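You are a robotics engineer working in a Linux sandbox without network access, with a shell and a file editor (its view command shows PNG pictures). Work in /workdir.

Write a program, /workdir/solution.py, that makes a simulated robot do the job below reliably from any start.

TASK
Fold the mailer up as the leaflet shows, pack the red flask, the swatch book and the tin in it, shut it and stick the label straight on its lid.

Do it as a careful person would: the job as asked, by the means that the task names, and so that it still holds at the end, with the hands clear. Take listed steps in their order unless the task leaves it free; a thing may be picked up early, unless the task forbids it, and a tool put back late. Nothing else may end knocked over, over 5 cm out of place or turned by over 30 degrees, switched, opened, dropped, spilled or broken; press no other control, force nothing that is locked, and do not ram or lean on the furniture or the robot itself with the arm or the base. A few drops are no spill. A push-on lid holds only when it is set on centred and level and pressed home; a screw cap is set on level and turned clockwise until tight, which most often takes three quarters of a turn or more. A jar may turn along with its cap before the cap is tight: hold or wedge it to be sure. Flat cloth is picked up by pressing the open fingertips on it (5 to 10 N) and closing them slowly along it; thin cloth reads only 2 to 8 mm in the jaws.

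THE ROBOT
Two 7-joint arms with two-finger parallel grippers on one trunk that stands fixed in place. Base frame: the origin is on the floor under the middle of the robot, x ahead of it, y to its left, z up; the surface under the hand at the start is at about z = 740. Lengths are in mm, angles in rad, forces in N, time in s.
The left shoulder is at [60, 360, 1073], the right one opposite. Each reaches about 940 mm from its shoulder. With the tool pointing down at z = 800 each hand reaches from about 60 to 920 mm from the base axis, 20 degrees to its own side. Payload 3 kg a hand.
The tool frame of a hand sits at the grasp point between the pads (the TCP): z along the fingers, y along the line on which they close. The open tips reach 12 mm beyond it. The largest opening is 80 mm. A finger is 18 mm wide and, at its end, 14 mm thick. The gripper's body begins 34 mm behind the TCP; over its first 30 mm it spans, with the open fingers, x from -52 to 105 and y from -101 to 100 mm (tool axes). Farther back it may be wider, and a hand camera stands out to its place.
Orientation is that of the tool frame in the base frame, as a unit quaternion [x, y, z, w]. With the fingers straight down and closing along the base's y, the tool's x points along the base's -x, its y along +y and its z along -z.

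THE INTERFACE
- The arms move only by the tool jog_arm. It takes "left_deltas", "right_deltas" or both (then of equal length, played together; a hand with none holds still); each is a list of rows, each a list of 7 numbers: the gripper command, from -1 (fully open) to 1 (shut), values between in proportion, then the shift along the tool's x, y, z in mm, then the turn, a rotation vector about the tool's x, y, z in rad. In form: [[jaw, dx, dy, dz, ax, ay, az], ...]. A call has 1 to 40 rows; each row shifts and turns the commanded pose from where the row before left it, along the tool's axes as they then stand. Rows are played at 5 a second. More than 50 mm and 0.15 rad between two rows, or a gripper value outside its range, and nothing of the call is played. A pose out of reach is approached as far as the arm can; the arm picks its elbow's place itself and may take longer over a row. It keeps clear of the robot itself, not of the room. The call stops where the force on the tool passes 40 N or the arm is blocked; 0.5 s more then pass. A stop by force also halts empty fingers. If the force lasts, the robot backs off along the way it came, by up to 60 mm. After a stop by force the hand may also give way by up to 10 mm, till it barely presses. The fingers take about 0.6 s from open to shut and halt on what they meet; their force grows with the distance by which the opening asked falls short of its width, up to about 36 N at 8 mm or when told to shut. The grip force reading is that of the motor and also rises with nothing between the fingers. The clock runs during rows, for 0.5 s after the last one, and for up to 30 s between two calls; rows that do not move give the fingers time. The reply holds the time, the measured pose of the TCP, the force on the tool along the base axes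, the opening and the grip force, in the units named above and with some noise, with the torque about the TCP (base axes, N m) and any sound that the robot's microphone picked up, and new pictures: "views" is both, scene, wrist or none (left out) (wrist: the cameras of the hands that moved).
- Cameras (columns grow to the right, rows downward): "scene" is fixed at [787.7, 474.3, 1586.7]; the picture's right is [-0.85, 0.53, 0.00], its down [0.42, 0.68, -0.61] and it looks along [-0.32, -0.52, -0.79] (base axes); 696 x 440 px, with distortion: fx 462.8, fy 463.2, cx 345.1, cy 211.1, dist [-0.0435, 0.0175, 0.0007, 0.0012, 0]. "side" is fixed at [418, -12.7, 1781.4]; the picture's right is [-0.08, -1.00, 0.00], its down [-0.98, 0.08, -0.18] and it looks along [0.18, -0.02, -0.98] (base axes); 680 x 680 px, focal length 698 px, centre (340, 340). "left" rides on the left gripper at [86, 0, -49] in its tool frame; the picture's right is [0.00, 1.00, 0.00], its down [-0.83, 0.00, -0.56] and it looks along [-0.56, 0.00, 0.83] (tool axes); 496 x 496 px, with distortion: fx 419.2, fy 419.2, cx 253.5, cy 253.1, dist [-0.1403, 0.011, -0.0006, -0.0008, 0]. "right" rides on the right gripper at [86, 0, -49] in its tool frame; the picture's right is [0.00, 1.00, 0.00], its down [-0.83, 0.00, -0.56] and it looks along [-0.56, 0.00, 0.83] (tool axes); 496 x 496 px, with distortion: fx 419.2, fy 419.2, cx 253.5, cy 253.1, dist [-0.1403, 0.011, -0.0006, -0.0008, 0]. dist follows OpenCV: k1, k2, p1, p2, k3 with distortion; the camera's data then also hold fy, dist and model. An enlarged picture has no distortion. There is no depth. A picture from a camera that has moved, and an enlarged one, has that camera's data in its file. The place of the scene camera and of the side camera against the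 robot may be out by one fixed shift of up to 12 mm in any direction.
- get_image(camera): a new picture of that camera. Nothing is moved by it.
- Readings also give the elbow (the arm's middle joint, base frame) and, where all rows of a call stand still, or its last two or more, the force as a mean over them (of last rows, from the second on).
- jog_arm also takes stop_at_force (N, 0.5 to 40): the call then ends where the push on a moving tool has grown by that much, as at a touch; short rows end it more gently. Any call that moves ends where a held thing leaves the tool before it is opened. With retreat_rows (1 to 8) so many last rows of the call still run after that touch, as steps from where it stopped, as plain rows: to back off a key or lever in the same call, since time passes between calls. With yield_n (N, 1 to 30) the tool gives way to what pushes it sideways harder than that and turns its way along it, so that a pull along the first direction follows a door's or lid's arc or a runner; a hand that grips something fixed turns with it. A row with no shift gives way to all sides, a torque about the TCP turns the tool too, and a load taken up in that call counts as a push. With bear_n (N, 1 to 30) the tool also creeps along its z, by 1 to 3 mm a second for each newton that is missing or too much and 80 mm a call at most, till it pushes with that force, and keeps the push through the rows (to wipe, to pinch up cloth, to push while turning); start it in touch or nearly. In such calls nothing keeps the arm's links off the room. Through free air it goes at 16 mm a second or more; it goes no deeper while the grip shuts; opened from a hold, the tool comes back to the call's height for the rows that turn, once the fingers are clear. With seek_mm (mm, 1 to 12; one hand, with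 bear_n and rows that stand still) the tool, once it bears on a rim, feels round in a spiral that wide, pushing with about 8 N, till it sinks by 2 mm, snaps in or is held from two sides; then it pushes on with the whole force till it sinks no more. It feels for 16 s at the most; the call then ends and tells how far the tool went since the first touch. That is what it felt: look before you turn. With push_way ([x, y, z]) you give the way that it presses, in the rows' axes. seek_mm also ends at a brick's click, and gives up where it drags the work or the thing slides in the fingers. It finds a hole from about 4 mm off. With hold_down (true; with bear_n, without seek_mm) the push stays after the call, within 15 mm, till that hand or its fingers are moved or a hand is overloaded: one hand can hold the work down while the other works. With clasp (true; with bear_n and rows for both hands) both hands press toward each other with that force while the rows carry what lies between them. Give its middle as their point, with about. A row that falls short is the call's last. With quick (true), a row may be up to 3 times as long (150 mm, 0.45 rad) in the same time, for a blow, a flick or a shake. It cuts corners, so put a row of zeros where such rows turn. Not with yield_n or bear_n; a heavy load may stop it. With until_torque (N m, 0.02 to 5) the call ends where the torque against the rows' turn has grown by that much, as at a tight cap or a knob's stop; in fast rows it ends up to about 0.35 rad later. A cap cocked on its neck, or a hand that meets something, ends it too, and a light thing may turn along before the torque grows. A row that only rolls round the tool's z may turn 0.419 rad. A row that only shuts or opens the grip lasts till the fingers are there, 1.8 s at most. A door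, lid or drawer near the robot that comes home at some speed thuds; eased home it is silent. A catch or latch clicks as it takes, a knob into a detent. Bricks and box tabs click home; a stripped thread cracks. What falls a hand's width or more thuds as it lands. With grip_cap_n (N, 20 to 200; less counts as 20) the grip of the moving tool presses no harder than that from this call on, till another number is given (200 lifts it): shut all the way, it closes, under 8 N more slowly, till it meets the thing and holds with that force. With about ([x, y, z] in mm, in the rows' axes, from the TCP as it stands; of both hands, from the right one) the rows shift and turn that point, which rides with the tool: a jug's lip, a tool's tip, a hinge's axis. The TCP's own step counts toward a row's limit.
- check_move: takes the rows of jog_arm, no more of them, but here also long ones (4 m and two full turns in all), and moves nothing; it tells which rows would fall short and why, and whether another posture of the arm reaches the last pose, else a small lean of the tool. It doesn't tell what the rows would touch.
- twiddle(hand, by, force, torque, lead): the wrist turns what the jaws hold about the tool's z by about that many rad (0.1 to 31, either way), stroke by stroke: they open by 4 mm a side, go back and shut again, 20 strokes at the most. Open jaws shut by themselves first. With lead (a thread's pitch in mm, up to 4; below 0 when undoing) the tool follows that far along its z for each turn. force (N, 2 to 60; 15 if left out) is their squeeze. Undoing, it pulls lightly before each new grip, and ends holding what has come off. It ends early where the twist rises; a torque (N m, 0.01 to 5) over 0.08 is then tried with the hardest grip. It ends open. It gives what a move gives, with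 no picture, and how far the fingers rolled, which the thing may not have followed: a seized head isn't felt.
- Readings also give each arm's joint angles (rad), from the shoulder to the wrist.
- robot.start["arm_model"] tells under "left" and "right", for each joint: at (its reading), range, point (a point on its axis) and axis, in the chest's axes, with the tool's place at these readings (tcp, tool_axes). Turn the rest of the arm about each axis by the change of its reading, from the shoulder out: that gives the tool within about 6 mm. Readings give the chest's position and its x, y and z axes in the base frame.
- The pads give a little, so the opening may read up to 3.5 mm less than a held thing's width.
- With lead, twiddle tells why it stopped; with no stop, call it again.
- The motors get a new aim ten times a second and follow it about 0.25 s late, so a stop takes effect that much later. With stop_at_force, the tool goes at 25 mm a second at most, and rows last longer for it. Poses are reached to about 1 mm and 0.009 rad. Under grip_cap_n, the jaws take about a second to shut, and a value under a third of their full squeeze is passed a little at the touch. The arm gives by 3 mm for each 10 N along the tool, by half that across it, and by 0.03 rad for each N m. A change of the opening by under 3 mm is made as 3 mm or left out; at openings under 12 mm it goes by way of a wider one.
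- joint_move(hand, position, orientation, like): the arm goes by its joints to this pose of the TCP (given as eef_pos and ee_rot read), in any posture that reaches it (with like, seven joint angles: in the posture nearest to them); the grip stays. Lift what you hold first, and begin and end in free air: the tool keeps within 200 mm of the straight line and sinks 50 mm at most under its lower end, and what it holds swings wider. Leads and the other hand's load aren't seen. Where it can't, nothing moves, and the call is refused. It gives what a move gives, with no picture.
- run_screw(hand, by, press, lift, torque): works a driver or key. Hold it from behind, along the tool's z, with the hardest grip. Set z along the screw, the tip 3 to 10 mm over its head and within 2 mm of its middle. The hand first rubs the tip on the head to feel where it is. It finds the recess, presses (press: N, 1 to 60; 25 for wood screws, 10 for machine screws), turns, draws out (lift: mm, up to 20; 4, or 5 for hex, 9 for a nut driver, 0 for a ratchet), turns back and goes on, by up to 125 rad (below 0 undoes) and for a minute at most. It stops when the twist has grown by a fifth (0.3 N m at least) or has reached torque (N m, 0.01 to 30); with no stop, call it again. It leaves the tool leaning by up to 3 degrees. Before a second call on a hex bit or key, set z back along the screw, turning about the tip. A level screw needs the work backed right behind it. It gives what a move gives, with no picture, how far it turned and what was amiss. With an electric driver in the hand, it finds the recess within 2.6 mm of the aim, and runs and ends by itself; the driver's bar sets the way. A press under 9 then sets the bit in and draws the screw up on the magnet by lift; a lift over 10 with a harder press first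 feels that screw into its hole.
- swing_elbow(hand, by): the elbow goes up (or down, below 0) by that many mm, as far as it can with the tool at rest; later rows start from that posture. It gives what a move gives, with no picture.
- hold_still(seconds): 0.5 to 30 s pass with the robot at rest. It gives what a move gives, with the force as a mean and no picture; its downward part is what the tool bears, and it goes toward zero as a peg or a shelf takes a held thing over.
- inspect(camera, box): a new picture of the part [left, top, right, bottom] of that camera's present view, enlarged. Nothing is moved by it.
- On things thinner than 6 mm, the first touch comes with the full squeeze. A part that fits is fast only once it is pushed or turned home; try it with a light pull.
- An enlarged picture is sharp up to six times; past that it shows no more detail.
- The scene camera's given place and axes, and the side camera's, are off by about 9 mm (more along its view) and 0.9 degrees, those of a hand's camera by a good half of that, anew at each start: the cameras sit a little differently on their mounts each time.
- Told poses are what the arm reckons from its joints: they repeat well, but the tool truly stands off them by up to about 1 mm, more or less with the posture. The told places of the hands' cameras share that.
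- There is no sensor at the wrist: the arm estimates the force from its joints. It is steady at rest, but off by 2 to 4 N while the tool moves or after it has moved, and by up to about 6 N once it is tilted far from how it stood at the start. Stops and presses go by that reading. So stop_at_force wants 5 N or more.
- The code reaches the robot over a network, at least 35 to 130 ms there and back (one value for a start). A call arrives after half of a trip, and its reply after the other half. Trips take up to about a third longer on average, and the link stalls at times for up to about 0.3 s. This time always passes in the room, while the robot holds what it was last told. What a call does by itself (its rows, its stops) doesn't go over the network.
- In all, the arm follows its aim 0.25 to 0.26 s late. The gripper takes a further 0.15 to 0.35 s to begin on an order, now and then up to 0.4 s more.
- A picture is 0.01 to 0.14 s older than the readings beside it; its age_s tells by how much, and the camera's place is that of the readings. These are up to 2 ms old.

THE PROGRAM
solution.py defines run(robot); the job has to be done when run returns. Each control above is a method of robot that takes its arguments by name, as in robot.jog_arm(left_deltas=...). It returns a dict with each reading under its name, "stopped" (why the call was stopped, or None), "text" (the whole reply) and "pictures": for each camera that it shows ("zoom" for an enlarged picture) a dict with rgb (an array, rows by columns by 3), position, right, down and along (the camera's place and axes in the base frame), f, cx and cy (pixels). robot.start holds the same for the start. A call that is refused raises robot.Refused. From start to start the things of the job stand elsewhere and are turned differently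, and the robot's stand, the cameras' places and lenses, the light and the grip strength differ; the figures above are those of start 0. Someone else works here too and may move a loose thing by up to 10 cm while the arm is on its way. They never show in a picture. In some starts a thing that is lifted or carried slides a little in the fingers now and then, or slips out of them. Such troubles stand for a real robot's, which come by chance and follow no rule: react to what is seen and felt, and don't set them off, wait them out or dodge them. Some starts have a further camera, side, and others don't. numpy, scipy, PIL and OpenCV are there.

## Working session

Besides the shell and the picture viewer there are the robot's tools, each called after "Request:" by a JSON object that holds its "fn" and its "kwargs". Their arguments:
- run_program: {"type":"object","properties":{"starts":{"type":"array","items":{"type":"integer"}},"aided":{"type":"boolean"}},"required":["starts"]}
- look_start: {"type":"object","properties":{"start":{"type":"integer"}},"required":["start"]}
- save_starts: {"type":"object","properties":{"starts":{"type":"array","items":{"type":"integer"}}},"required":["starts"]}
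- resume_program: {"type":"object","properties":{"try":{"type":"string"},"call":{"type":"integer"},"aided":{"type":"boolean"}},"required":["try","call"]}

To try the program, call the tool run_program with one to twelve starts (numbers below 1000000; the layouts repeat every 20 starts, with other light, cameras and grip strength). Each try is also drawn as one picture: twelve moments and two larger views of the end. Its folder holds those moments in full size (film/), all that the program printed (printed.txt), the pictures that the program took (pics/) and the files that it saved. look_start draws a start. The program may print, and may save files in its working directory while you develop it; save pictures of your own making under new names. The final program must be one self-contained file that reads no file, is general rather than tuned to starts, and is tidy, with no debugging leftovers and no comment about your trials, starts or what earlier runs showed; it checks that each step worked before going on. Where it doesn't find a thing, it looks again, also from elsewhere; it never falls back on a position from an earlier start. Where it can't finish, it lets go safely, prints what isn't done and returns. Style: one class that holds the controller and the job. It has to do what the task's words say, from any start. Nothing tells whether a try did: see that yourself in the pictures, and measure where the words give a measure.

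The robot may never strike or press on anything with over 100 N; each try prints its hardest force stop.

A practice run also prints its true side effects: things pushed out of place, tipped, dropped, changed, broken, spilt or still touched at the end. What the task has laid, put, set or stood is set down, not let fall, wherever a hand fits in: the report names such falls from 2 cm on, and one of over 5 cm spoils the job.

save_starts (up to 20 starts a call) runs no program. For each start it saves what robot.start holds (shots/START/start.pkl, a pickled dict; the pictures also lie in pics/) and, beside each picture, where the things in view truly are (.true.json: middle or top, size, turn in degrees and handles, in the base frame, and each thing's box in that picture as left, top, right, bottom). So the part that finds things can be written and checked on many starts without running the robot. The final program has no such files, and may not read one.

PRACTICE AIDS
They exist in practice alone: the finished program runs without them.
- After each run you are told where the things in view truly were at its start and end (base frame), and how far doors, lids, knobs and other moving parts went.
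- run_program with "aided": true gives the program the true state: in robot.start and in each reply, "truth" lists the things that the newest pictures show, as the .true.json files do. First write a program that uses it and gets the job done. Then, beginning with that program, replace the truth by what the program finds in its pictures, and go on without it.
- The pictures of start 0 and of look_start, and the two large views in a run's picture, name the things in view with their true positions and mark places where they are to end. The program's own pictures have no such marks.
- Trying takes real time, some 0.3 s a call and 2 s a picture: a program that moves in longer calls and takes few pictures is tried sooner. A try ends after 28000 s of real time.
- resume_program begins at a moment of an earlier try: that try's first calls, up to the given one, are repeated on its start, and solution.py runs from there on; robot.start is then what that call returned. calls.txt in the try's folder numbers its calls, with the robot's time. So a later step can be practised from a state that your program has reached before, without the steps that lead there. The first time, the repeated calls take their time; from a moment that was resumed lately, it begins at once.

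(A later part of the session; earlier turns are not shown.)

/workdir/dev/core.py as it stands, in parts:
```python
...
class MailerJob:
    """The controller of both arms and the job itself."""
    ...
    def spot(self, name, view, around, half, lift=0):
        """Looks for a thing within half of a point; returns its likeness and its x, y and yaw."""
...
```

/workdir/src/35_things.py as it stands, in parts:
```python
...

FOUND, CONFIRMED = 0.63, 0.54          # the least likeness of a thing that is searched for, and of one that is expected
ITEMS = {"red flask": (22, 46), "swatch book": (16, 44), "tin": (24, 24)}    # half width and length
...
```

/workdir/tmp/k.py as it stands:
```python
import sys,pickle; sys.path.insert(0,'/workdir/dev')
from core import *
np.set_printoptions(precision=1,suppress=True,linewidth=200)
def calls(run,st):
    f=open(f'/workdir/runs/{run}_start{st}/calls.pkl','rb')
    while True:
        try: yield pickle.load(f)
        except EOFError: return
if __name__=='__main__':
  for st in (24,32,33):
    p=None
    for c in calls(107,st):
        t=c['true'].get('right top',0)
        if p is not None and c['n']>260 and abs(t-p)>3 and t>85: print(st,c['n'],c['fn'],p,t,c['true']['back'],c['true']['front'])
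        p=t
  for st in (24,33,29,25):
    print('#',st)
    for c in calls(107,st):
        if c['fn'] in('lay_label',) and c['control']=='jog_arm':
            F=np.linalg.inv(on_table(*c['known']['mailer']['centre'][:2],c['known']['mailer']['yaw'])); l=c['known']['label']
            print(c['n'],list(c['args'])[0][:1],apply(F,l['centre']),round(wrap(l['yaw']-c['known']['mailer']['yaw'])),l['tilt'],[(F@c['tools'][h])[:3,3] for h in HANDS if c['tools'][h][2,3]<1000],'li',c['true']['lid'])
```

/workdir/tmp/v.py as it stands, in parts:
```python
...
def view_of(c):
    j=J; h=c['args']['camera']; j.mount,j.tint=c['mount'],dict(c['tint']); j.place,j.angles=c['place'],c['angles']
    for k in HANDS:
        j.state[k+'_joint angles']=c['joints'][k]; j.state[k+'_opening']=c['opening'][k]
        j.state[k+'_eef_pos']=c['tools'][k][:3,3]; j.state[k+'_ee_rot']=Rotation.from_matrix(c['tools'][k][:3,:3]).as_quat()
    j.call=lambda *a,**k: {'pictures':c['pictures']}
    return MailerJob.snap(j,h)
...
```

```bash
cd /workdir; cat > tmp/sv.py <<'E'
import sys,glob,re; sys.path.insert(0,'/workdir/tmp')
from v import *
cv2.setNumThreads(1)
seen=set()
for d in sorted(glob.glob('/workdir/runs/1[01][0-9]_start*'),reverse=True):
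    run,st=map(int,re.findall(r'\d+',d)[-2:])
    if st in seen or st%2!=int(sys.argv[1]): continue
    cs=[];mount=None;known={}
    try:
        for c in calls(run,st):
            if c['fn']=='overview' and c['control']=='get_image': cs.append(c)
            if c['n']<40: known={**c['known'],**known}
            if c['n']>25: mount=c['mount']; tint=c['tint']; break
    except Exception as e: continue
    if len(cs)<2 or mount is None or cs[0]['n']>10: continue
    seen.add(st)
    for c in cs: c['mount']=mount
    views=[view_of(c) for c in cs[:2]]; out=[]
    for name in LOOKS:
        ms=[MailerJob.spot(J,name,v,(520,-200*SIDE[v['hand']]),(360,450)) for v in views]
        t=known[name]; e=[np.linalg.norm(m[1][:2]-t['centre'][:2]) for m in ms]
        out.append(name[:3]+' '+' '.join('%.2f%s'%(m[0],'*' if x<6 else ' ') for m,x in zip(ms,e)))
    print(run,st,' | '.join(out),flush=True)
E
(timeout 500 python tmp/sv.py 0 > tmp/o1.txt 2>&1 &); timeout 500 python tmp/sv.py 1 > tmp/o2.txt 2>&1; sleep 5; cat tmp/o1.txt tmp/o2.txt; dev/bundle
```

```text
113 78 red 0.86* 0.09  | swa 0.88* 0.53  | tin 0.85* 0.17  | lab 0.50  0.80*
113 74 red 0.87* 0.09  | swa 0.90* 0.55  | tin 0.88* 0.16  | lab 0.49  0.76*
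113 68 red 0.77* 0.12  | swa 0.88* 0.55  | tin 0.86* 0.83* | lab 0.47  0.76*
113 66 red 0.86* 0.01  | swa 0.89* 0.57  | tin 0.87* 0.12  | lab 0.49  0.77*
113 64 red 0.87* 0.14  | swa 0.86* 0.90* | tin 0.88* 0.19  | lab 0.51  0.81*
113 60 red 0.86* 0.08  | swa 0.86* 0.56  | tin 0.83* 0.12  | lab 0.51  0.82*
109 56 red 0.88* 0.02  | swa 0.90* 0.63  | tin 0.88* 0.20  | lab 0.48  0.81*
109 52 red 0.86* 0.22  | swa 0.90* 0.55  | tin 0.88* 0.36  | lab 0.50  0.71*
109 50 red 0.89* 0.04  | swa 0.88* 0.55  | tin 0.84* 0.16  | lab 0.62  0.82*
109 44 red 0.88* 0.11  | swa 0.86* 0.90* | tin 0.88* 0.21  | lab 0.57  0.83*
109 42 red 0.87* 0.36  | swa 0.88* 0.57  | tin 0.88* 0.22  | lab 0.53  0.80*
109 40 red 0.87* 0.04  | swa 0.88* 0.54  | tin 0.86* 0.19  | lab 0.52  0.82*
107 36 red 0.86* 0.00  | swa 0.90* 0.57  | tin 0.86* 0.19  | lab 0.52  0.82*
107 34 red 0.86* 0.14  | swa 0.89* 0.54  | tin 0.88* 0.24  | lab 0.49  0.77*
107 32 red 0.86* 0.09  | swa 0.90* 0.57  | tin 0.89* 0.17  | lab 0.49  0.76*
107 28 red 0.80* 0.07  | swa 0.88* 0.54  | tin 0.85* 0.80* | lab 0.46  0.78*
107 26 red 0.87* 0.11  | swa 0.89* 0.56  | tin 0.87* 0.23  | lab 0.49  0.72*
107 24 red 0.87* 0.22  | swa 0.85* 0.83* | tin 0.87* 0.18  | lab 0.50  0.81*
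106 8 red 0.77* 0.17  | swa 0.87* 0.53  | tin 0.83* 0.80* | lab 0.46  0.78*
106 6 red 0.86* 0.09  | swa 0.89* 0.55  | tin 0.86* 0.24  | lab 0.48  0.75*
106 16 red 0.90* 0.07  | swa 0.91* 0.60  | tin 0.87* 0.13  | lab 0.50  0.81*
106 12 red 0.86* 0.01  | swa 0.90* 0.52  | tin 0.87* 0.30  | lab 0.53  0.75*
101 4 red 0.89* 0.03  | swa 0.87* 0.79* | tin 0.87* 0.17  | lab 0.50  0.83*
101 18 red 0.86* 0.07  | swa 0.88* 0.52  | tin 0.84* 0.22  | lab 0.51  0.79*
113 77 red 0.86* 0.09  | swa 0.89* 0.56  | tin 0.81* 0.20  | lab 0.49  0.76*
113 73 red 0.89* 0.06  | swa 0.88* 0.53  | tin 0.77* 0.21  | lab 0.55  0.79*
113 71 red 0.78* 0.04  | swa 0.87* 0.53  | tin 0.79* 0.22  | lab 0.54  0.80*
113 69 red 0.81* 0.05  | swa 0.90* 0.53  | tin 0.78* 0.22  | lab 0.56  0.83*
113 65 red 0.89* 0.08  | swa 0.90* 0.53  | tin 0.86* 0.10  | lab 0.51  0.78*
113 61 red 0.84* 0.06  | swa 0.90* 0.54  | tin 0.85* 0.13  | lab 0.46  0.71*
109 59 red 0.86* 0.18  | swa 0.87* 0.55  | tin 0.82* 0.20  | lab 0.49  0.80*
109 57 red 0.90* 0.13  | swa 0.89* 0.60  | tin 0.83* 0.15  | lab 0.49  0.77*
109 55 red 0.87* 0.09  | swa 0.88* 0.56  | tin 0.82* 0.19  | lab 0.47  0.79*
109 47 red 0.86* 0.03  | swa 0.88* 0.53  | tin 0.86* 0.18  | lab 0.49  0.79*
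109 43 red 0.81* 0.09  | swa 0.89* 0.51  | tin 0.83* 0.19  | lab 0.47  0.77*
109 41 red 0.87* 0.07  | swa 0.90* 0.55  | tin 0.85* 0.11  | lab 0.47  0.72*
107 33 red 0.88* 0.00  | swa 0.87* 0.56  | tin 0.75* 0.18  | lab 0.54  0.81*
107 31 red 0.87* 0.00  | swa 0.89* 0.55  | tin 0.70* 0.45  | lab 0.55  0.83*
107 29 red 0.79* 0.07  | swa 0.90* 0.53  | tin 0.78* 0.18  | lab 0.55  0.83*
107 25 red 0.89* 0.08  | swa 0.90* 0.52  | tin 0.87* 0.14  | lab 0.49  0.78*
107 23 red 0.86* 0.04  | swa 0.89* 0.50  | tin 0.82* 0.16  | lab 0.48  0.77*
107 21 red 0.87* 0.09  | swa 0.90* 0.54  | tin 0.85* 0.13  | lab 0.46  0.75*
106 3 red 0.78* 0.11  | swa 0.89* 0.55  | tin 0.86* 0.30  | lab 0.49  0.76*
106 17 red 0.85* 0.11  | swa 0.88* 0.58  | tin 0.83* 0.15  | lab 0.49  0.81*
106 1 red 0.85* 0.09  | swa 0.90* 0.59  | tin 0.84* 0.19  | lab 0.49  0.73*
101 9 red 0.78* 0.10  | swa 0.90* 0.52  | tin 0.78* 0.17  | lab 0.54  0.82*
101 15 red 0.88* 0.14  | swa 0.89* 0.55  | tin 0.80* 0.14  | lab 0.49  0.76*
101 13 red 0.85* 0.12  | swa 0.88* 0.55  | tin 0.78* 0.19  | lab 0.64  0.78*
101 11 red 0.83* 0.01  | swa 0.87* 0.53  | tin 0.77* 0.26  | lab 0.49  0.80*
```

```bash
cd /workdir; sed -i 's/^FOUND, CONFIRMED = 0.63, 0.54 /FOUND, CONFIRMED = 0.66, 0.54 /' src/35_things.py; dev/mk; dev/bundle; grep -n "FOUND, CONF" solution.py
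```

```text
243:FOUND, CONFIRMED = 0.66, 0.54          # the least likeness of a thing that is searched for, and of one that is expected
```

Request:
{"fn": "run_program", "kwargs": {"starts": [80,81,82,83,85,86,87,90,92,94,95,99], "aided": true}}

```text
start 80: the program ran to its end; ended at 1173 s after 567 calls; force stops 0; side effects: none; picture: runs/115_start80/film.png
truly, at the start (base frame, mm): mailer middle [556.0, -63.0, 742.0], turned -123.0 degrees; red flask middle [471.0, 275.0, 749.0], turned 169.0 degrees; mailer inside top [560.0, -66.0, 743.0], turned -123.0 degrees; swatch book middle [657.0, 255.0, 748.0], turned 120.0 degrees; tin middle [552.0, 272.0, 749.0], turned 171.0 degrees; label middle [671.0, -326.0, 815.0], turned -122.0 degrees; mailer right outer wall middle [491.0, -165.0, 742.0], turned to 0.0 degrees (shut 90.0, open 0.0); mailer right back ear middle [564.0, -205.0, 742.0], turned to -0.0 degrees (shut 90.0, open 0.0); mailer right wall top middle [474.0, -191.0, 742.0], turned to -0.0 degrees (shut 90.0, open 0.0); mailer back wall middle [627.0, -109.0, 742.0], turned to -0.1 degrees (shut 90.0, open 0.0); mailer right inner wall middle [458.0, -217.0, 742.0], turned to 0.0 degrees (shut 90.0, open 0.0); mailer right front ear middle [425.0, -115.0, 742.0], turned to -0.0 degrees (shut 90.0, open 0.0); mailer front wall middle [486.0, -18.0, 742.0], turned to -0.0 degrees (shut 90.0, open 0.0); mailer right lid wing middle [642.0, -240.0, 742.0], turned to 0.0 degrees (shut 90.0, open 0.0); mailer lid middle [696.0, -154.0, 742.0], turned to 0.0 degrees (shut 90.0, open 0.0); mailer left outer wall middle [622.0, 38.0, 742.0], turned to 0.0 degrees (shut 90.0, open 0.0)
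truly, at the end (base frame, mm): mailer middle [552.0, 17.0, 741.0], turned -115.0 degrees; red flask middle [573.0, 63.0, 752.0], turned 59.0 degrees; mailer inside top [555.0, 16.0, 743.0], turned -115.0 degrees; swatch book middle [532.0, -26.0, 751.0], turned 66.0 degrees; tin middle [539.0, 18.0, 752.0], turned 170.0 degrees; label middle [540.0, 0.0, 796.0], turned -115.0 degrees; case cover middle [513.0, 650.0, 788.0], turned -90.0 degrees; short divider middle [640.0, 650.0, 768.0], turned -90.0 degrees; label feeder middle [709.0, -350.0, 777.0], turned -122.0 degrees; white lead middle [535.0, -745.0, 743.0]; white plug middle [664.0, -720.0, 747.0], turned -90.0 degrees; long divider middle [760.0, 650.0, 768.0], turned -90.0 degrees; white plug middle [664.0, -770.0, 747.0], turned -90.0 degrees
truly, parts that move: mailer right outer wall turns from 90 (shut) to 0 (open) degrees: 0 at the start, 0 to 90.5 on the way, 89.5 at the end; mailer right back ear turns from 90 (shut) to 0 (open) degrees: -0 at the start, -20.2 to 140.6 on the way, 89.5 at the end; mailer right wall top turns from 90 (shut) to 0 (open) degrees: -0 at the start, -0 to 90.2 on the way, 88.2 at the end; mailer back wall turns from 90 (shut) to 0 (open) degrees: -0.1 at the start, -0.1 to 143.5 on the way, 91.1 at the end; mailer right inner wall turns from 90 (shut) to 0 (open) degrees: 0 at the start, 0 to 121.6 on the way, 91.1 at the end; mailer right front ear turns from 90 (shut) to 0 (open) degrees: -0 at the start, -5.8 to 135.8 on the way, 89.5 at the end; mailer front wall turns from 90 (shut) to 0 (open) degrees: -0 at the start, -0 to 137.5 on the way, 89.3 at the end; mailer right lid wing turns from 90 (shut) to 0 (open) degrees: 0 at the start, -0.5 to 158.4 on the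 way, 94.2 at the end
The mailer is folded, packed, shut and labelled.

start 81: the program ran to its end; ended at 1329 s after 645 calls; force stops 1, the hardest at 40 N; side effects: none; picture: runs/115_start81/film.png
truly, at the start (base frame, mm): mailer middle [401.0, -75.0, 742.0], turned -49.0 degrees; red flask middle [381.0, 247.0, 749.0], turned -84.0 degrees; mailer inside top [404.0, -73.0, 743.0], turned -49.0 degrees; swatch book middle [419.0, 427.0, 748.0], turned -93.0 degrees; tin middle [575.0, 234.0, 749.0], turned 34.0 degrees; label middle [436.0, -345.0, 815.0], turned -89.0 degrees; mailer right back ear middle [539.0, -107.0, 742.0], turned to -0.0 degrees (shut 90.0, open 0.0); mailer right inner wall middle [522.0, -212.0, 742.0], turned to 0.0 degrees (shut 90.0, open 0.0); mailer right wall top middle [502.0, -189.0, 742.0], turned to -0.0 degrees (shut 90.0, open 0.0); mailer right outer wall middle [481.0, -166.0, 742.0], turned to 0.0 degrees (shut 90.0, open 0.0); mailer right lid wing middle [595.0, -41.0, 741.0], turned to 0.0 degrees (shut 90.0, open 0.0); label feeder middle [481.0, -345.0, 777.0], turned -89.0 degrees; mailer left lid wing middle [460.0, 112.0, 741.0], turned to 0.0 degrees (shut 90.0, open 0.0); mailer right front ear middle [415.0, -216.0, 742.0], turned to -0.0 degrees (shut 90.0, open 0.0); mailer back wall middle [465.0, -20.0, 742.0], turned to -0.1 degrees (shut 90.0, open 0.0); mailer leaflet middle [797.0, 32.0, 873.0], turned -94.0 degrees
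truly, at the end (base frame, mm): mailer middle [439.0, -59.0, 741.0], turned -78.0 degrees; red flask middle [428.0, -12.0, 752.0], turned -78.0 degrees; mailer inside top [443.0, -58.0, 743.0], turned -78.0 degrees; swatch book middle [450.0, -106.0, 751.0], turned -77.0 degrees; tin middle [427.0, -66.0, 752.0], turned -13.0 degrees; label middle [439.0, -83.0, 796.0], turned -79.0 degrees; label feeder middle [481.0, -345.0, 777.0], turned -90.0 degrees; white plug middle [514.0, -670.0, 747.0], turned -90.0 degrees; long divider middle [580.0, 700.0, 768.0], turned -90.0 degrees; long divider middle [610.0, 700.0, 768.0], turned -90.0 degrees; white lead middle [385.0, -695.0, 743.0]; white plug middle [514.0, -720.0, 747.0], turned -90.0 degrees; mailer right wall top middle [458.0, -147.0, 797.0], turned to 87.4 degrees (shut 90.0, open 0.0); mailer right outer wall middle [459.0, -150.0, 769.0], turned to 89.5 degrees (shut 90.0, open 0.0); mailer right front ear middle [427.0, -154.0, 768.0], turned to 89.5 degrees (shut 90.0, open 0.0); mailer right inner wall middle [457.0, -143.0, 770.0], turned to 91.9 degrees (shut 90.0, open 0.0)
truly, parts that move: mailer right back ear turns from 90 (shut) to 0 (open) degrees: -0 at the start, -27.1 to 140.1 on the way, 89.5 at the end; mailer right inner wall turns from 90 (shut) to 0 (open) degrees: 0 at the start, 0 to 119.8 on the way, 91.9 at the end; mailer right wall top turns from 90 (shut) to 0 (open) degrees: -0 at the start, -0 to 89.8 on the way, 87.4 at the end; mailer right outer wall turns from 90 (shut) to 0 (open) degrees: 0 at the start, 0 to 90.5 on the way, 89.5 at the end; mailer right lid wing turns from 90 (shut) to 0 (open) degrees: 0 at the start, 0 to 159 on the way, 94.6 at the end; mailer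 left lid wing turns from 90 (shut) to 0 (open) degrees: 0 at the start, 0 to 159.7 on the way, 95.7 at the end; mailer right front ear turns from 90 (shut) to 0 (open) degrees: -0 at the start, -2.3 to 135.1 on the way, 89.5 at the end; mailer back wall turns from 90 (shut) to 0 (open) degrees: -0.1 at the start, -0.1 to 145.9 on the way, 90.9 at the end
The mailer is folded, packed, shut and labelled.

start 82: the program ran to its end; ended at 1427 s after 710 calls; force stops 1, the hardest at 40 N; side effects: none; picture: runs/115_start82/film.png
truly, at the start (base frame, mm): mailer middle [415.0, -63.0, 742.0], turned -100.0 degrees; red flask middle [492.0, 134.0, 752.0], turned 63.0 degrees; mailer inside top [419.0, -63.0, 743.0], turned -100.0 degrees; swatch book middle [478.0, 263.0, 748.0], turned -120.0 degrees; tin middle [306.0, 137.0, 749.0], turned 10.0 degrees; label middle [554.0, -430.0, 815.0], turned -94.0 degrees; mailer right back ear middle [477.0, -190.0, 741.0], turned to 0.0 degrees (shut 90.0, open 0.0); mailer right lid wing middle [563.0, -191.0, 741.0], turned to 0.0 degrees (shut 90.0, open 0.0); mailer right wall top middle [389.0, -213.0, 742.0], turned to -0.0 degrees (shut 90.0, open 0.0); mailer right inner wall middle [384.0, -242.0, 742.0], turned to -0.0 degrees (shut 90.0, open 0.0); mailer right outer wall middle [395.0, -182.0, 742.0], turned to -0.0 degrees (shut 90.0, open 0.0); label feeder middle [599.0, -433.0, 777.0], turned -94.0 degrees; mailer back wall middle [498.0, -77.0, 741.0], turned to 0.0 degrees (shut 90.0, open 0.0); mailer lid middle [579.0, -91.0, 741.0], turned to -0.0 degrees (shut 90.0, open 0.0); mailer tuck flap middle [656.0, -104.0, 741.0], turned to -0.0 degrees (shut 90.0, open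 0.0); mailer leaflet middle [791.0, -18.0, 873.0], turned -94.0 degrees
truly, at the end (base frame, mm): mailer middle [478.0, -39.0, 741.0], turned -93.0 degrees; red flask middle [483.0, 9.0, 752.0], turned 81.0 degrees; mailer inside top [482.0, -39.0, 743.0], turned -93.0 degrees; swatch book middle [477.0, -87.0, 751.0], turned -92.0 degrees; tin middle [467.0, -43.0, 752.0], turned 36.0 degrees; label middle [464.0, -51.0, 795.0], turned -72.0 degrees; short divider middle [490.0, 600.0, 768.0], turned -90.0 degrees; short divider middle [520.0, 600.0, 768.0], turned -90.0 degrees; case cover middle [363.0, 600.0, 788.0], turned -90.0 degrees; label feeder middle [599.0, -432.0, 777.0], turned -93.0 degrees; short divider middle [550.0, 600.0, 768.0], turned -90.0 degrees; long divider middle [580.0, 600.0, 768.0], turned -90.0 degrees; long divider middle [610.0, 600.0, 768.0], turned -90.0 degrees; mailer right wall top middle [473.0, -129.0, 797.0], turned to 87.5 degrees (shut 90.0, open 0.0)
truly, parts that move: mailer right back ear turns from 90 (shut) to 0 (open) degrees: 0 at the start, -22.4 to 140.2 on the way, 89.5 at the end; mailer right lid wing turns from 90 (shut) to 0 (open) degrees: 0 at the start, 0 to 159.6 on the way, 95.4 at the end; mailer right wall top turns from 90 (shut) to 0 (open) degrees: -0 at the start, -0 to 89.8 on the way, 87.5 at the end; mailer right inner wall turns from 90 (shut) to 0 (open) degrees: -0 at the start, -0 to 120.3 on the way, 91.8 at the end; mailer right outer wall turns from 90 (shut) to 0 (open) degrees: -0 at the start, -0 to 90.5 on the way, 89.5 at the end; mailer back wall turns from 90 (shut) to 0 (open) degrees: 0 at the start, 0 to 144.3 on the way, 90.9 at the end; mailer lid turns from 90 (shut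) to 0 (open) degrees: -0 at the start, -34.2 to 91.5 on the way, 91.5 at the end; mailer tuck flap turns from 90 (shut) to 0 (open) degrees: -0 at the start, -1.3 to 120.2 on the way, 88 at the end
Not done: the label

start 83: the program ran to its end; ended at 1289 s after 651 calls; force stops 0; side effects: none; picture: runs/115_start83/film.png
truly, at the start (base frame, mm): mailer middle [446.0, -42.0, 742.0], turned -106.0 degrees; red flask middle [393.0, 159.0, 749.0], turned 132.0 degrees; mailer inside top [450.0, -43.0, 743.0], turned -106.0 degrees; swatch book middle [437.0, 349.0, 748.0], turned 164.0 degrees; tin middle [550.0, 257.0, 749.0], turned -60.0 degrees; label middle [455.0, -382.0, 815.0], turned -53.0 degrees; mailer leaflet middle [829.0, -165.0, 873.0], turned -97.0 degrees; mailer right lid wing middle [579.0, -186.0, 742.0], turned to 0.0 degrees (shut 90.0, open 0.0); mailer lid middle [606.0, -87.0, 742.0], turned to 0.0 degrees (shut 90.0, open 0.0); mailer tuck flap middle [682.0, -109.0, 741.0], turned to -0.0 degrees (shut 90.0, open 0.0); mailer back wall middle [527.0, -65.0, 742.0], turned to -0.1 degrees (shut 90.0, open 0.0); mailer right back ear middle [494.0, -175.0, 742.0], turned to -0.0 degrees (shut 90.0, open 0.0); mailer left lid wing middle [635.0, 11.0, 742.0], turned to 0.0 degrees (shut 90.0, open 0.0); label feeder middle [491.0, -355.0, 777.0], turned -53.0 degrees; mailer right outer wall middle [413.0, -158.0, 742.0], turned to 0.0 degrees (shut 90.0, open 0.0); mailer left back ear middle [557.0, 46.0, 742.0], turned to -0.0 degrees (shut 90.0, open 0.0)
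truly, at the end (base frame, mm): mailer middle [503.0, -48.0, 741.0], turned -93.0 degrees; red flask middle [509.0, -2.0, 752.0], turned 80.0 degrees; mailer inside top [507.0, -49.0, 743.0], turned -93.0 degrees; swatch book middle [501.0, -98.0, 751.0], turned 87.0 degrees; tin middle [492.0, -51.0, 752.0], turned -64.0 degrees; label middle [494.0, -85.0, 796.0], turned -94.0 degrees; case cover middle [413.0, 650.0, 788.0], turned -90.0 degrees; label feeder middle [491.0, -355.0, 777.0], turned -53.0 degrees; short divider middle [540.0, 650.0, 768.0], turned -90.0 degrees; short divider middle [570.0, 650.0, 768.0], turned -90.0 degrees; short divider middle [600.0, 650.0, 768.0], turned -90.0 degrees; long divider middle [630.0, 650.0, 768.0], turned -90.0 degrees; long divider middle [660.0, 650.0, 768.0], turned -90.0 degrees; white plug middle [564.0, -720.0, 747.0], turned -90.0 degrees; white lead middle [435.0, -745.0, 743.0]; white plug middle [564.0, -770.0, 747.0], turned -90.0 degrees
truly, parts that move: mailer right lid wing turns from 90 (shut) to 0 (open) degrees: 0 at the start, 0 to 158 on the way, 92.5 at the end; mailer lid turns from 90 (shut) to 0 (open) degrees: 0 at the start, -32.6 to 91.5 on the way, 91.5 at the end; mailer tuck flap turns from 90 (shut) to 0 (open) degrees: -0 at the start, -1.1 to 119.8 on the way, 88 at the end; mailer back wall turns from 90 (shut) to 0 (open) degrees: -0.1 at the start, -0.1 to 143.6 on the way, 90.9 at the end; mailer right back ear turns from 90 (shut) to 0 (open) degrees: -0 at the start, -20.5 to 138.1 on the way, 89.5 at the end; mailer left lid wing turns from 90 (shut) to 0 (open) degrees: 0 at the start, 0 to 159.9 on the way, 95.5 at the end; mailer right outer wall turns from 90 (shut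) to 0 (open) degrees: 0 at the start, 0 to 90.5 on the way, 89.5 at the end; mailer left back ear turns from 90 (shut) to 0 (open) degrees: -0 at the start, -20.5 to 137.8 on the way, 89.5 at the end
The mailer is folded, packed, shut and labelled.

start 85: the program ran to its end; ended at 1272 s after 615 calls; force stops 0; side effects: none; picture: runs/115_start85/film.png
truly, at the start (base frame, mm): mailer middle [343.0, -25.0, 742.0], turned -86.0 degrees; red flask middle [476.0, 262.0, 749.0], turned -54.0 degrees; mailer inside top [347.0, -25.0, 743.0], turned -86.0 degrees; swatch book middle [535.0, 368.0, 748.0], turned 62.0 degrees; tin middle [277.0, 300.0, 749.0], turned -40.0 degrees; label middle [510.0, -332.0, 815.0], turned -77.0 degrees; mailer right lid wing middle [517.0, -115.0, 742.0], turned to 0.0 degrees (shut 90.0, open 0.0); label feeder middle [553.0, -321.0, 777.0], turned -77.0 degrees; mailer right back ear middle [433.0, -134.0, 742.0], turned to -0.0 degrees (shut 90.0, open 0.0); mailer leaflet middle [756.0, -2.0, 873.0], turned -96.0 degrees; mailer tuck flap middle [587.0, -7.0, 741.0], turned to -0.0 degrees (shut 90.0, open 0.0); mailer lid middle [509.0, -13.0, 742.0], turned to 0.0 degrees (shut 90.0, open 0.0); mailer back wall middle [427.0, -19.0, 742.0], turned to -0.1 degrees (shut 90.0, open 0.0); mailer right outer wall middle [351.0, -146.0, 742.0], turned to 0.0 degrees (shut 90.0, open 0.0); mailer right wall top middle [354.0, -177.0, 742.0], turned to -0.0 degrees (shut 90.0, open 0.0); mailer right inner wall middle [356.0, -207.0, 742.0], turned to 0.0 degrees (shut 90.0, open 0.0)
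truly, at the end (base frame, mm): mailer middle [451.0, 61.0, 741.0], turned -100.0 degrees; red flask middle [459.0, 108.0, 752.0], turned -100.0 degrees; mailer inside top [455.0, 60.0, 743.0], turned -100.0 degrees; swatch book middle [442.0, 13.0, 751.0], turned 80.0 degrees; tin middle [439.0, 58.0, 752.0], turned -21.0 degrees; label middle [442.0, 40.0, 796.0], turned -99.0 degrees; label feeder middle [553.0, -321.0, 777.0], turned -77.0 degrees; short divider middle [470.0, 700.0, 768.0], turned -90.0 degrees; white plug middle [464.0, -670.0, 747.0], turned -90.0 degrees; short divider middle [440.0, 700.0, 768.0], turned -90.0 degrees; case cover middle [313.0, 700.0, 788.0], turned -90.0 degrees; white plug middle [464.0, -720.0, 747.0], turned -90.0 degrees; white lead middle [335.0, -695.0, 743.0]; mailer left wall top middle [467.0, 150.0, 796.0], turned to 90.7 degrees (shut 90.0, open 0.0); mailer left outer wall middle [467.0, 153.0, 769.0], turned to 89.5 degrees (shut 90.0, open 0.0); mailer left front ear middle [435.0, 155.0, 768.0], turned to 89.5 degrees (shut 90.0, open 0.0)
truly, parts that move: mailer right lid wing turns from 90 (shut) to 0 (open) degrees: 0 at the start, 0 to 161.5 on the way, 96.6 at the end; mailer right back ear turns from 90 (shut) to 0 (open) degrees: -0 at the start, -25.7 to 139 on the way, 89.5 at the end; mailer tuck flap turns from 90 (shut) to 0 (open) degrees: -0 at the start, -1.1 to 120.4 on the way, 88 at the end; mailer lid turns from 90 (shut) to 0 (open) degrees: 0 at the start, -35.4 to 91.5 on the way, 91.5 at the end; mailer back wall turns from 90 (shut) to 0 (open) degrees: -0.1 at the start, -0.1 to 145.5 on the way, 90.9 at the end; mailer right outer wall turns from 90 (shut) to 0 (open) degrees: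 0 at the start, 0 to 90.5 on the way, 89.5 at the end; mailer right wall top turns from 90 (shut) to 0 (open) degrees: -0 at the start, -0 to 90 on the way, 87.9 at the end; mailer right inner wall turns from 90 (shut) to 0 (open) degrees: 0 at the start, 0 to 121.9 on the way, 91.3 at the end
The mailer is folded, packed, shut and labelled.

start 86: the program ran to its end; ended at 1135 s after 576 calls; force stops 0; side effects: none; picture: runs/115_start86/film.png
truly, at the start (base frame, mm): mailer middle [372.0, -3.0, 741.0], turned -82.0 degrees; red flask middle [372.0, 249.0, 749.0], turned 68.0 degrees; mailer inside top [376.0, -3.0, 743.0], turned -82.0 degrees; swatch book middle [538.0, 309.0, 748.0], turned 114.0 degrees; tin middle [430.0, 347.0, 749.0], turned 151.0 degrees; label middle [320.0, -363.0, 815.0], turned -101.0 degrees; mailer right back ear middle [469.0, -106.0, 741.0], turned to 0.0 degrees (shut 90.0, open 0.0); mailer right lid wing middle [552.0, -81.0, 741.0], turned to 0.0 degrees (shut 90.0, open 0.0); mailer left lid wing middle [524.0, 121.0, 741.0], turned to 0.0 degrees (shut 90.0, open 0.0); mailer right inner wall middle [397.0, -184.0, 741.0], turned to 0.0 degrees (shut 90.0, open 0.0); mailer leaflet middle [785.0, -106.0, 873.0], turned -91.0 degrees; mailer right wall top middle [393.0, -154.0, 741.0], turned to 0.0 degrees (shut 90.0, open 0.0); mailer right outer wall middle [388.0, -123.0, 741.0], turned to -0.0 degrees (shut 90.0, open 0.0); mailer left back ear middle [438.0, 122.0, 741.0], turned to 0.0 degrees (shut 90.0, open 0.0); mailer lid middle [537.0, 20.0, 741.0], turned to -0.0 degrees (shut 90.0, open 0.0); mailer back wall middle [455.0, 8.0, 741.0], turned to -0.0 degrees (shut 90.0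, open 0.0)
truly, at the end (base frame, mm): mailer middle [488.0, 67.0, 741.0], turned -106.0 degrees; red flask middle [504.0, 110.0, 752.0], turned 67.0 degrees; mailer inside top [491.0, 66.0, 743.0], turned -106.0 degrees; swatch book middle [476.0, 19.0, 751.0], turned 74.0 degrees; tin middle [476.0, 65.0, 752.0], turned 164.0 degrees; label middle [477.0, 48.0, 796.0], turned -107.0 degrees; label feeder middle [364.0, -372.0, 777.0], turned -101.0 degrees; short divider middle [490.0, 700.0, 768.0], turned -90.0 degrees; short divider middle [520.0, 700.0, 768.0], turned -90.0 degrees; white plug middle [514.0, -670.0, 747.0], turned -90.0 degrees; case cover middle [363.0, 700.0, 788.0], turned -90.0 degrees; short divider middle [550.0, 700.0, 768.0], turned -90.0 degrees; long divider middle [580.0, 700.0, 768.0], turned -90.0 degrees; long divider middle [610.0, 700.0, 768.0], turned -90.0 degrees; white lead middle [385.0, -695.0, 743.0]; white plug middle [514.0, -720.0, 747.0], turned -90.0 degrees
truly, parts that move: mailer right back ear turns from 90 (shut) to 0 (open) degrees: 0 at the start, -22.8 to 136.5 on the way, 89.5 at the end; mailer right lid wing turns from 90 (shut) to 0 (open) degrees: 0 at the start, -0.2 to 159.7 on the way, 95.6 at the end; mailer left lid wing turns from 90 (shut) to 0 (open) degrees: 0 at the start, 0 to 161.2 on the way, 96.5 at the end; mailer right inner wall turns from 90 (shut) to 0 (open) degrees: 0 at the start, 0 to 121.9 on the way, 91.9 at the end; mailer right wall top turns from 90 (shut) to 0 (open) degrees: 0 at the start, 0 to 89.8 on the way, 87.4 at the end; mailer right outer wall turns from 90 (shut) to 0 (open) degrees: -0 at the start, -0 to 90.5 on the way, 89.5 at the end; mailer left back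 ear turns from 90 (shut) to 0 (open) degrees: 0 at the start, -22.8 to 140 on the way, 89.5 at the end; mailer lid turns from 90 (shut) to 0 (open) degrees: -0 at the start, -33.9 to 91.5 on the way, 91.5 at the end
The mailer is folded, packed, shut and labelled.

start 87: the program ran to its end; ended at 1348 s after 642 calls; force stops 1, the hardest at 40 N; side effects: none; picture: runs/115_start87/film.png
truly, at the start (base frame, mm): mailer middle [386.0, 8.0, 742.0], turned 150.0 degrees; red flask middle [307.0, 224.0, 749.0], turned -104.0 degrees; mailer inside top [384.0, 5.0, 743.0], turned 150.0 degrees; swatch book middle [574.0, 287.0, 748.0], turned -22.0 degrees; tin middle [411.0, 366.0, 749.0], turned -27.0 degrees; label middle [461.0, -338.0, 815.0], turned -77.0 degrees; mailer leaflet middle [808.0, 24.0, 873.0], turned -88.0 degrees; mailer right front ear middle [328.0, 137.0, 742.0], turned to -0.0 degrees (shut 90.0, open 0.0); mailer left inner wall middle [544.0, -83.0, 742.0], turned to 0.0 degrees (shut 90.0, open 0.0); mailer front wall middle [428.0, 81.0, 742.0], turned to -0.0 degrees (shut 90.0, open 0.0); label feeder middle [505.0, -328.0, 777.0], turned -77.0 degrees; mailer left wall top middle [518.0, -67.0, 742.0], turned to -0.0 degrees (shut 90.0, open 0.0); mailer left outer wall middle [491.0, -52.0, 742.0], turned to -0.0 degrees (shut 90.0, open 0.0); mailer left back ear middle [445.0, -121.0, 742.0], turned to -0.0 degrees (shut 90.0, open 0.0); mailer left front ear middle [527.0, 23.0, 742.0], turned to -0.0 degrees (shut 90.0, open 0.0); mailer right outer wall middle [281.0, 69.0, 742.0], turned to -0.0 degrees (shut 90.0, open 0.0)
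truly, at the end (base frame, mm): mailer middle [489.0, 96.0, 741.0], turned -93.0 degrees; red flask middle [492.0, 145.0, 752.0], turned -93.0 degrees; mailer inside top [493.0, 96.0, 743.0], turned -93.0 degrees; swatch book middle [487.0, 48.0, 751.0], turned -92.0 degrees; tin middle [478.0, 94.0, 752.0], turned 0.0 degrees; label middle [485.0, 75.0, 796.0], turned -94.0 degrees; label feeder middle [505.0, -327.0, 777.0], turned -77.0 degrees; short divider middle [490.0, 700.0, 768.0], turned -90.0 degrees; short divider middle [520.0, 700.0, 768.0], turned -90.0 degrees; white plug middle [514.0, -670.0, 747.0], turned -90.0 degrees; case cover middle [363.0, 700.0, 788.0], turned -90.0 degrees; short divider middle [550.0, 700.0, 768.0], turned -90.0 degrees; long divider middle [580.0, 700.0, 768.0], turned -90.0 degrees; long divider middle [610.0, 700.0, 768.0], turned -90.0 degrees; white lead middle [385.0, -695.0, 743.0]; white plug middle [514.0, -720.0, 747.0], turned -90.0 degrees
truly, parts that move: mailer right front ear turns from 90 (shut) to 0 (open) degrees: -0 at the start, -9.3 to 134 on the way, 89.5 at the end; mailer left inner wall turns from 90 (shut) to 0 (open) degrees: 0 at the start, 0 to 99.6 on the way, 88.4 at the end; mailer front wall turns from 90 (shut) to 0 (open) degrees: -0 at the start, -0 to 139.2 on the way, 89.4 at the end; mailer left wall top turns from 90 (shut) to 0 (open) degrees: -0 at the start, -0 to 99.2 on the way, 90.9 at the end; mailer left outer wall turns from 90 (shut) to 0 (open) degrees: -0 at the start, -0 to 90.5 on the way, 89.5 at the end; mailer left back ear turns from 90 (shut) to 0 (open) degrees: -0 at the start, -27.2 to 139.1 on the way, 89.5 at the end; mailer left front ear turns from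 90 (shut) to 0 (open) degrees: -0 at the start, -9.3 to 136.2 on the way, 89.5 at the end; mailer right outer wall turns from 90 (shut) to 0 (open) degrees: -0 at the start, -0 to 90.5 on the way, 89.5 at the end
The mailer is folded, packed, shut and labelled.

start 90: the program ran to its end; ended at 1340 s after 672 calls; force stops 0; side effects: none; picture: runs/115_start90/film.png
truly, at the start (base frame, mm): mailer middle [583.0, 22.0, 742.0], turned -179.0 degrees; red flask middle [461.0, 173.0, 749.0], turned 166.0 degrees; mailer inside top [583.0, 18.0, 743.0], turned -179.0 degrees; swatch book middle [682.0, 219.0, 748.0], turned 158.0 degrees; tin middle [599.0, 242.0, 749.0], turned -56.0 degrees; label middle [673.0, -353.0, 815.0], turned -72.0 degrees; mailer tuck flap middle [587.0, -223.0, 741.0], turned to 0.0 degrees (shut 90.0, open 0.0); mailer lid middle [586.0, -144.0, 742.0], turned to 0.0 degrees (shut 90.0, open 0.0); mailer right lid wing middle [484.0, -147.0, 742.0], turned to -0.0 degrees (shut 90.0, open 0.0); mailer back wall middle [584.0, -62.0, 742.0], turned to -0.1 degrees (shut 90.0, open 0.0); mailer left lid wing middle [688.0, -143.0, 742.0], turned to 0.0 degrees (shut 90.0, open 0.0); mailer right back ear middle [470.0, -63.0, 742.0], turned to -0.0 degrees (shut 90.0, open 0.0); label feeder middle [716.0, -339.0, 777.0], turned -72.0 degrees; mailer left back ear middle [699.0, -58.0, 742.0], turned to -0.0 degrees (shut 90.0, open 0.0); mailer right front ear middle [466.0, 103.0, 742.0], turned to -0.0 degrees (shut 90.0, open 0.0); mailer front wall middle [581.0, 106.0, 742.0], turned to -0.0 degrees (shut 90.0, open 0.0)
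truly, at the end (base frame, mm): mailer middle [595.0, 32.0, 741.0], turned -94.0 degrees; red flask middle [602.0, 80.0, 752.0], turned 78.0 degrees; mailer inside top [599.0, 32.0, 743.0], turned -94.0 degrees; swatch book middle [592.0, -15.0, 751.0], turned 85.0 degrees; tin middle [584.0, 30.0, 752.0], turned -61.0 degrees; label middle [586.0, -1.0, 796.0], turned -95.0 degrees; case cover middle [513.0, 650.0, 788.0], turned -90.0 degrees; white lead middle [535.0, -745.0, 743.0]; label feeder middle [716.0, -339.0, 777.0], turned -72.0 degrees; white plug middle [664.0, -720.0, 747.0], turned -90.0 degrees; white plug middle [664.0, -770.0, 747.0], turned -90.0 degrees
truly, parts that move: mailer tuck flap turns from 90 (shut) to 0 (open) degrees: 0 at the start, -1.3 to 119.5 on the way, 88 at the end; mailer lid turns from 90 (shut) to 0 (open) degrees: 0 at the start, -32.9 to 91.5 on the way, 91.5 at the end; mailer right lid wing turns from 90 (shut) to 0 (open) degrees: -0 at the start, -0 to 159.4 on the way, 93.9 at the end; mailer back wall turns from 90 (shut) to 0 (open) degrees: -0.1 at the start, -0.1 to 143.9 on the way, 90.9 at the end; mailer left lid wing turns from 90 (shut) to 0 (open) degrees: 0 at the start, 0 to 157.6 on the way, 93.3 at the end; mailer right back ear turns from 90 (shut) to 0 (open) degrees: -0 at the start, -21.5 to 139.4 on the way, 89.5 at the end; mailer left back ear turns from 90 (shut) to 0 (open) degrees: -0 at the start, -21.5 to 138.7 on the way, 89.5 at the end; mailer right front ear turns from 90 (shut) to 0 (open) degrees: -0 at the start, -6.5 to 135.3 on the way, 89.5 at the end
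The mailer is folded, packed, shut and labelled.

start 92: the program ran to its end; ended at 1286 s after 617 calls; force stops 0; side effects: none; picture: runs/115_start92/film.png
truly, at the start (base frame, mm): mailer middle [435.0, 68.0, 742.0], turned 55.0 degrees; red flask middle [389.0, 490.0, 749.0], turned -97.0 degrees; mailer inside top [432.0, 71.0, 743.0], turned 55.0 degrees; swatch book middle [501.0, 354.0, 748.0], turned -103.0 degrees; tin middle [329.0, 327.0, 749.0], turned -108.0 degrees; label middle [301.0, -288.0, 815.0], turned -55.0 degrees; mailer left front ear middle [436.0, -73.0, 742.0], turned to -0.0 degrees (shut 90.0, open 0.0); mailer front wall middle [503.0, 20.0, 742.0], turned to -0.0 degrees (shut 90.0, open 0.0); mailer left outer wall middle [365.0, -30.0, 742.0], turned to 0.0 degrees (shut 90.0, open 0.0); mailer left wall top middle [347.0, -56.0, 742.0], turned to -0.0 degrees (shut 90.0, open 0.0); mailer left inner wall middle [330.0, -80.0, 742.0], turned to 0.0 degrees (shut 90.0, open 0.0); mailer right front ear middle [569.0, 114.0, 742.0], turned to -0.0 degrees (shut 90.0, open 0.0); mailer left back ear middle [301.0, 23.0, 742.0], turned to -0.0 degrees (shut 90.0, open 0.0); label feeder middle [338.0, -262.0, 777.0], turned -55.0 degrees; mailer back wall middle [366.0, 117.0, 742.0], turned to -0.1 degrees (shut 90.0, open 0.0); mailer right lid wing middle [357.0, 249.0, 742.0], turned to 0.0 degrees (shut 90.0, open 0.0)
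truly, at the end (base frame, mm): mailer middle [461.0, 60.0, 741.0], turned -92.0 degrees; red flask middle [464.0, 108.0, 752.0], turned -92.0 degrees; mailer inside top [465.0, 60.0, 743.0], turned -92.0 degrees; swatch book middle [461.0, 11.0, 751.0], turned -91.0 degrees; tin middle [451.0, 55.0, 752.0], turned -109.0 degrees; label middle [455.0, 21.0, 796.0], turned -92.0 degrees; white plug middle [464.0, -620.0, 747.0], turned -90.0 degrees; white plug middle [464.0, -670.0, 747.0], turned -90.0 degrees; white lead middle [335.0, -645.0, 743.0]; short divider middle [470.0, 750.0, 768.0], turned -90.0 degrees; short divider middle [500.0, 750.0, 768.0], turned -90.0 degrees; short divider middle [440.0, 750.0, 768.0], turned -90.0 degrees; long divider middle [530.0, 750.0, 768.0], turned -90.0 degrees; long divider middle [560.0, 750.0, 768.0], turned -90.0 degrees; label feeder middle [338.0, -262.0, 777.0], turned -55.0 degrees; case cover middle [313.0, 750.0, 788.0], turned -90.0 degrees
truly, parts that move: mailer left front ear turns from 90 (shut) to 0 (open) degrees: -0 at the start, -5.5 to 134.6 on the way, 89.5 at the end; mailer front wall turns from 90 (shut) to 0 (open) degrees: -0 at the start, -0 to 137.4 on the way, 89.4 at the end; mailer left outer wall turns from 90 (shut) to 0 (open) degrees: 0 at the start, 0 to 90.5 on the way, 89.5 at the end; mailer left wall top turns from 90 (shut) to 0 (open) degrees: -0 at the start, -0 to 99.4 on the way, 89.6 at the end; mailer left inner wall turns from 90 (shut) to 0 (open) degrees: 0 at the start, 0 to 108.8 on the way, 89.6 at the end; mailer right front ear turns from 90 (shut) to 0 (open) degrees: -0 at the start, -5.5 to 135.7 on the way, 89.5 at the end; mailer left back ear turns from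 90 (shut) to 0 (open) degrees: -0 at the start, -27.9 to 138.8 on the way, 89.5 at the end; mailer back wall turns from 90 (shut) to 0 (open) degrees: -0.1 at the start, -0.1 to 146.8 on the way, 90.9 at the end
The mailer is folded, packed, shut and labelled.

start 94: the program ran to its end; ended at 1246 s after 618 calls; force stops 0; side effects: none; picture: runs/115_start94/film.png
truly, at the start (base frame, mm): mailer middle [398.0, -25.0, 741.0], turned -121.0 degrees; red flask middle [250.0, 207.0, 749.0], turned -6.0 degrees; mailer inside top [402.0, -27.0, 743.0], turned -121.0 degrees; swatch book middle [314.0, 291.0, 748.0], turned 84.0 degrees; tin middle [362.0, 210.0, 749.0], turned 61.0 degrees; label middle [424.0, -334.0, 815.0], turned -115.0 degrees; mailer tuck flap middle [607.0, -153.0, 741.0], turned to -0.0 degrees (shut 90.0, open 0.0); mailer leaflet middle [782.0, -60.0, 873.0], turned -90.0 degrees; label feeder middle [464.0, -353.0, 777.0], turned -115.0 degrees; mailer right lid wing middle [488.0, -200.0, 741.0], turned to 0.0 degrees (shut 90.0, open 0.0); mailer lid middle [540.0, -112.0, 741.0], turned to -0.0 degrees (shut 90.0, open 0.0); mailer left inner wall middle [493.0, 130.0, 741.0], turned to 0.0 degrees (shut 90.0, open 0.0); mailer left wall top middle [478.0, 105.0, 741.0], turned to 0.0 degrees (shut 90.0, open 0.0); mailer left front ear middle [388.0, 116.0, 741.0], turned to -0.0 degrees (shut 90.0, open 0.0); mailer left lid wing middle [595.0, -25.0, 741.0], turned to 0.0 degrees (shut 90.0, open 0.0); mailer right back ear middle [409.0, -166.0, 741.0], turned to 0.0 degrees (shut 90.0, open 0.0)
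truly, at the end (base frame, mm): mailer middle [475.0, 71.0, 741.0], turned -99.0 degrees; red flask middle [483.0, 118.0, 752.0], turned -100.0 degrees; mailer inside top [479.0, 70.0, 743.0], turned -99.0 degrees; swatch book middle [469.0, 23.0, 751.0], turned -99.0 degrees; tin middle [464.0, 69.0, 752.0], turned 52.0 degrees; label middle [464.0, 51.0, 796.0], turned -100.0 degrees; label feeder middle [464.0, -353.0, 777.0], turned -115.0 degrees; short divider middle [470.0, 650.0, 768.0], turned -90.0 degrees; short divider middle [500.0, 650.0, 768.0], turned -90.0 degrees; short divider middle [440.0, 650.0, 768.0], turned -90.0 degrees; long divider middle [530.0, 650.0, 768.0], turned -90.0 degrees; long divider middle [560.0, 650.0, 768.0], turned -90.0 degrees; case cover middle [313.0, 650.0, 788.0], turned -90.0 degrees; white plug middle [464.0, -720.0, 747.0], turned -90.0 degrees; white plug middle [464.0, -770.0, 747.0], turned -90.0 degrees; white lead middle [335.0, -745.0, 743.0]
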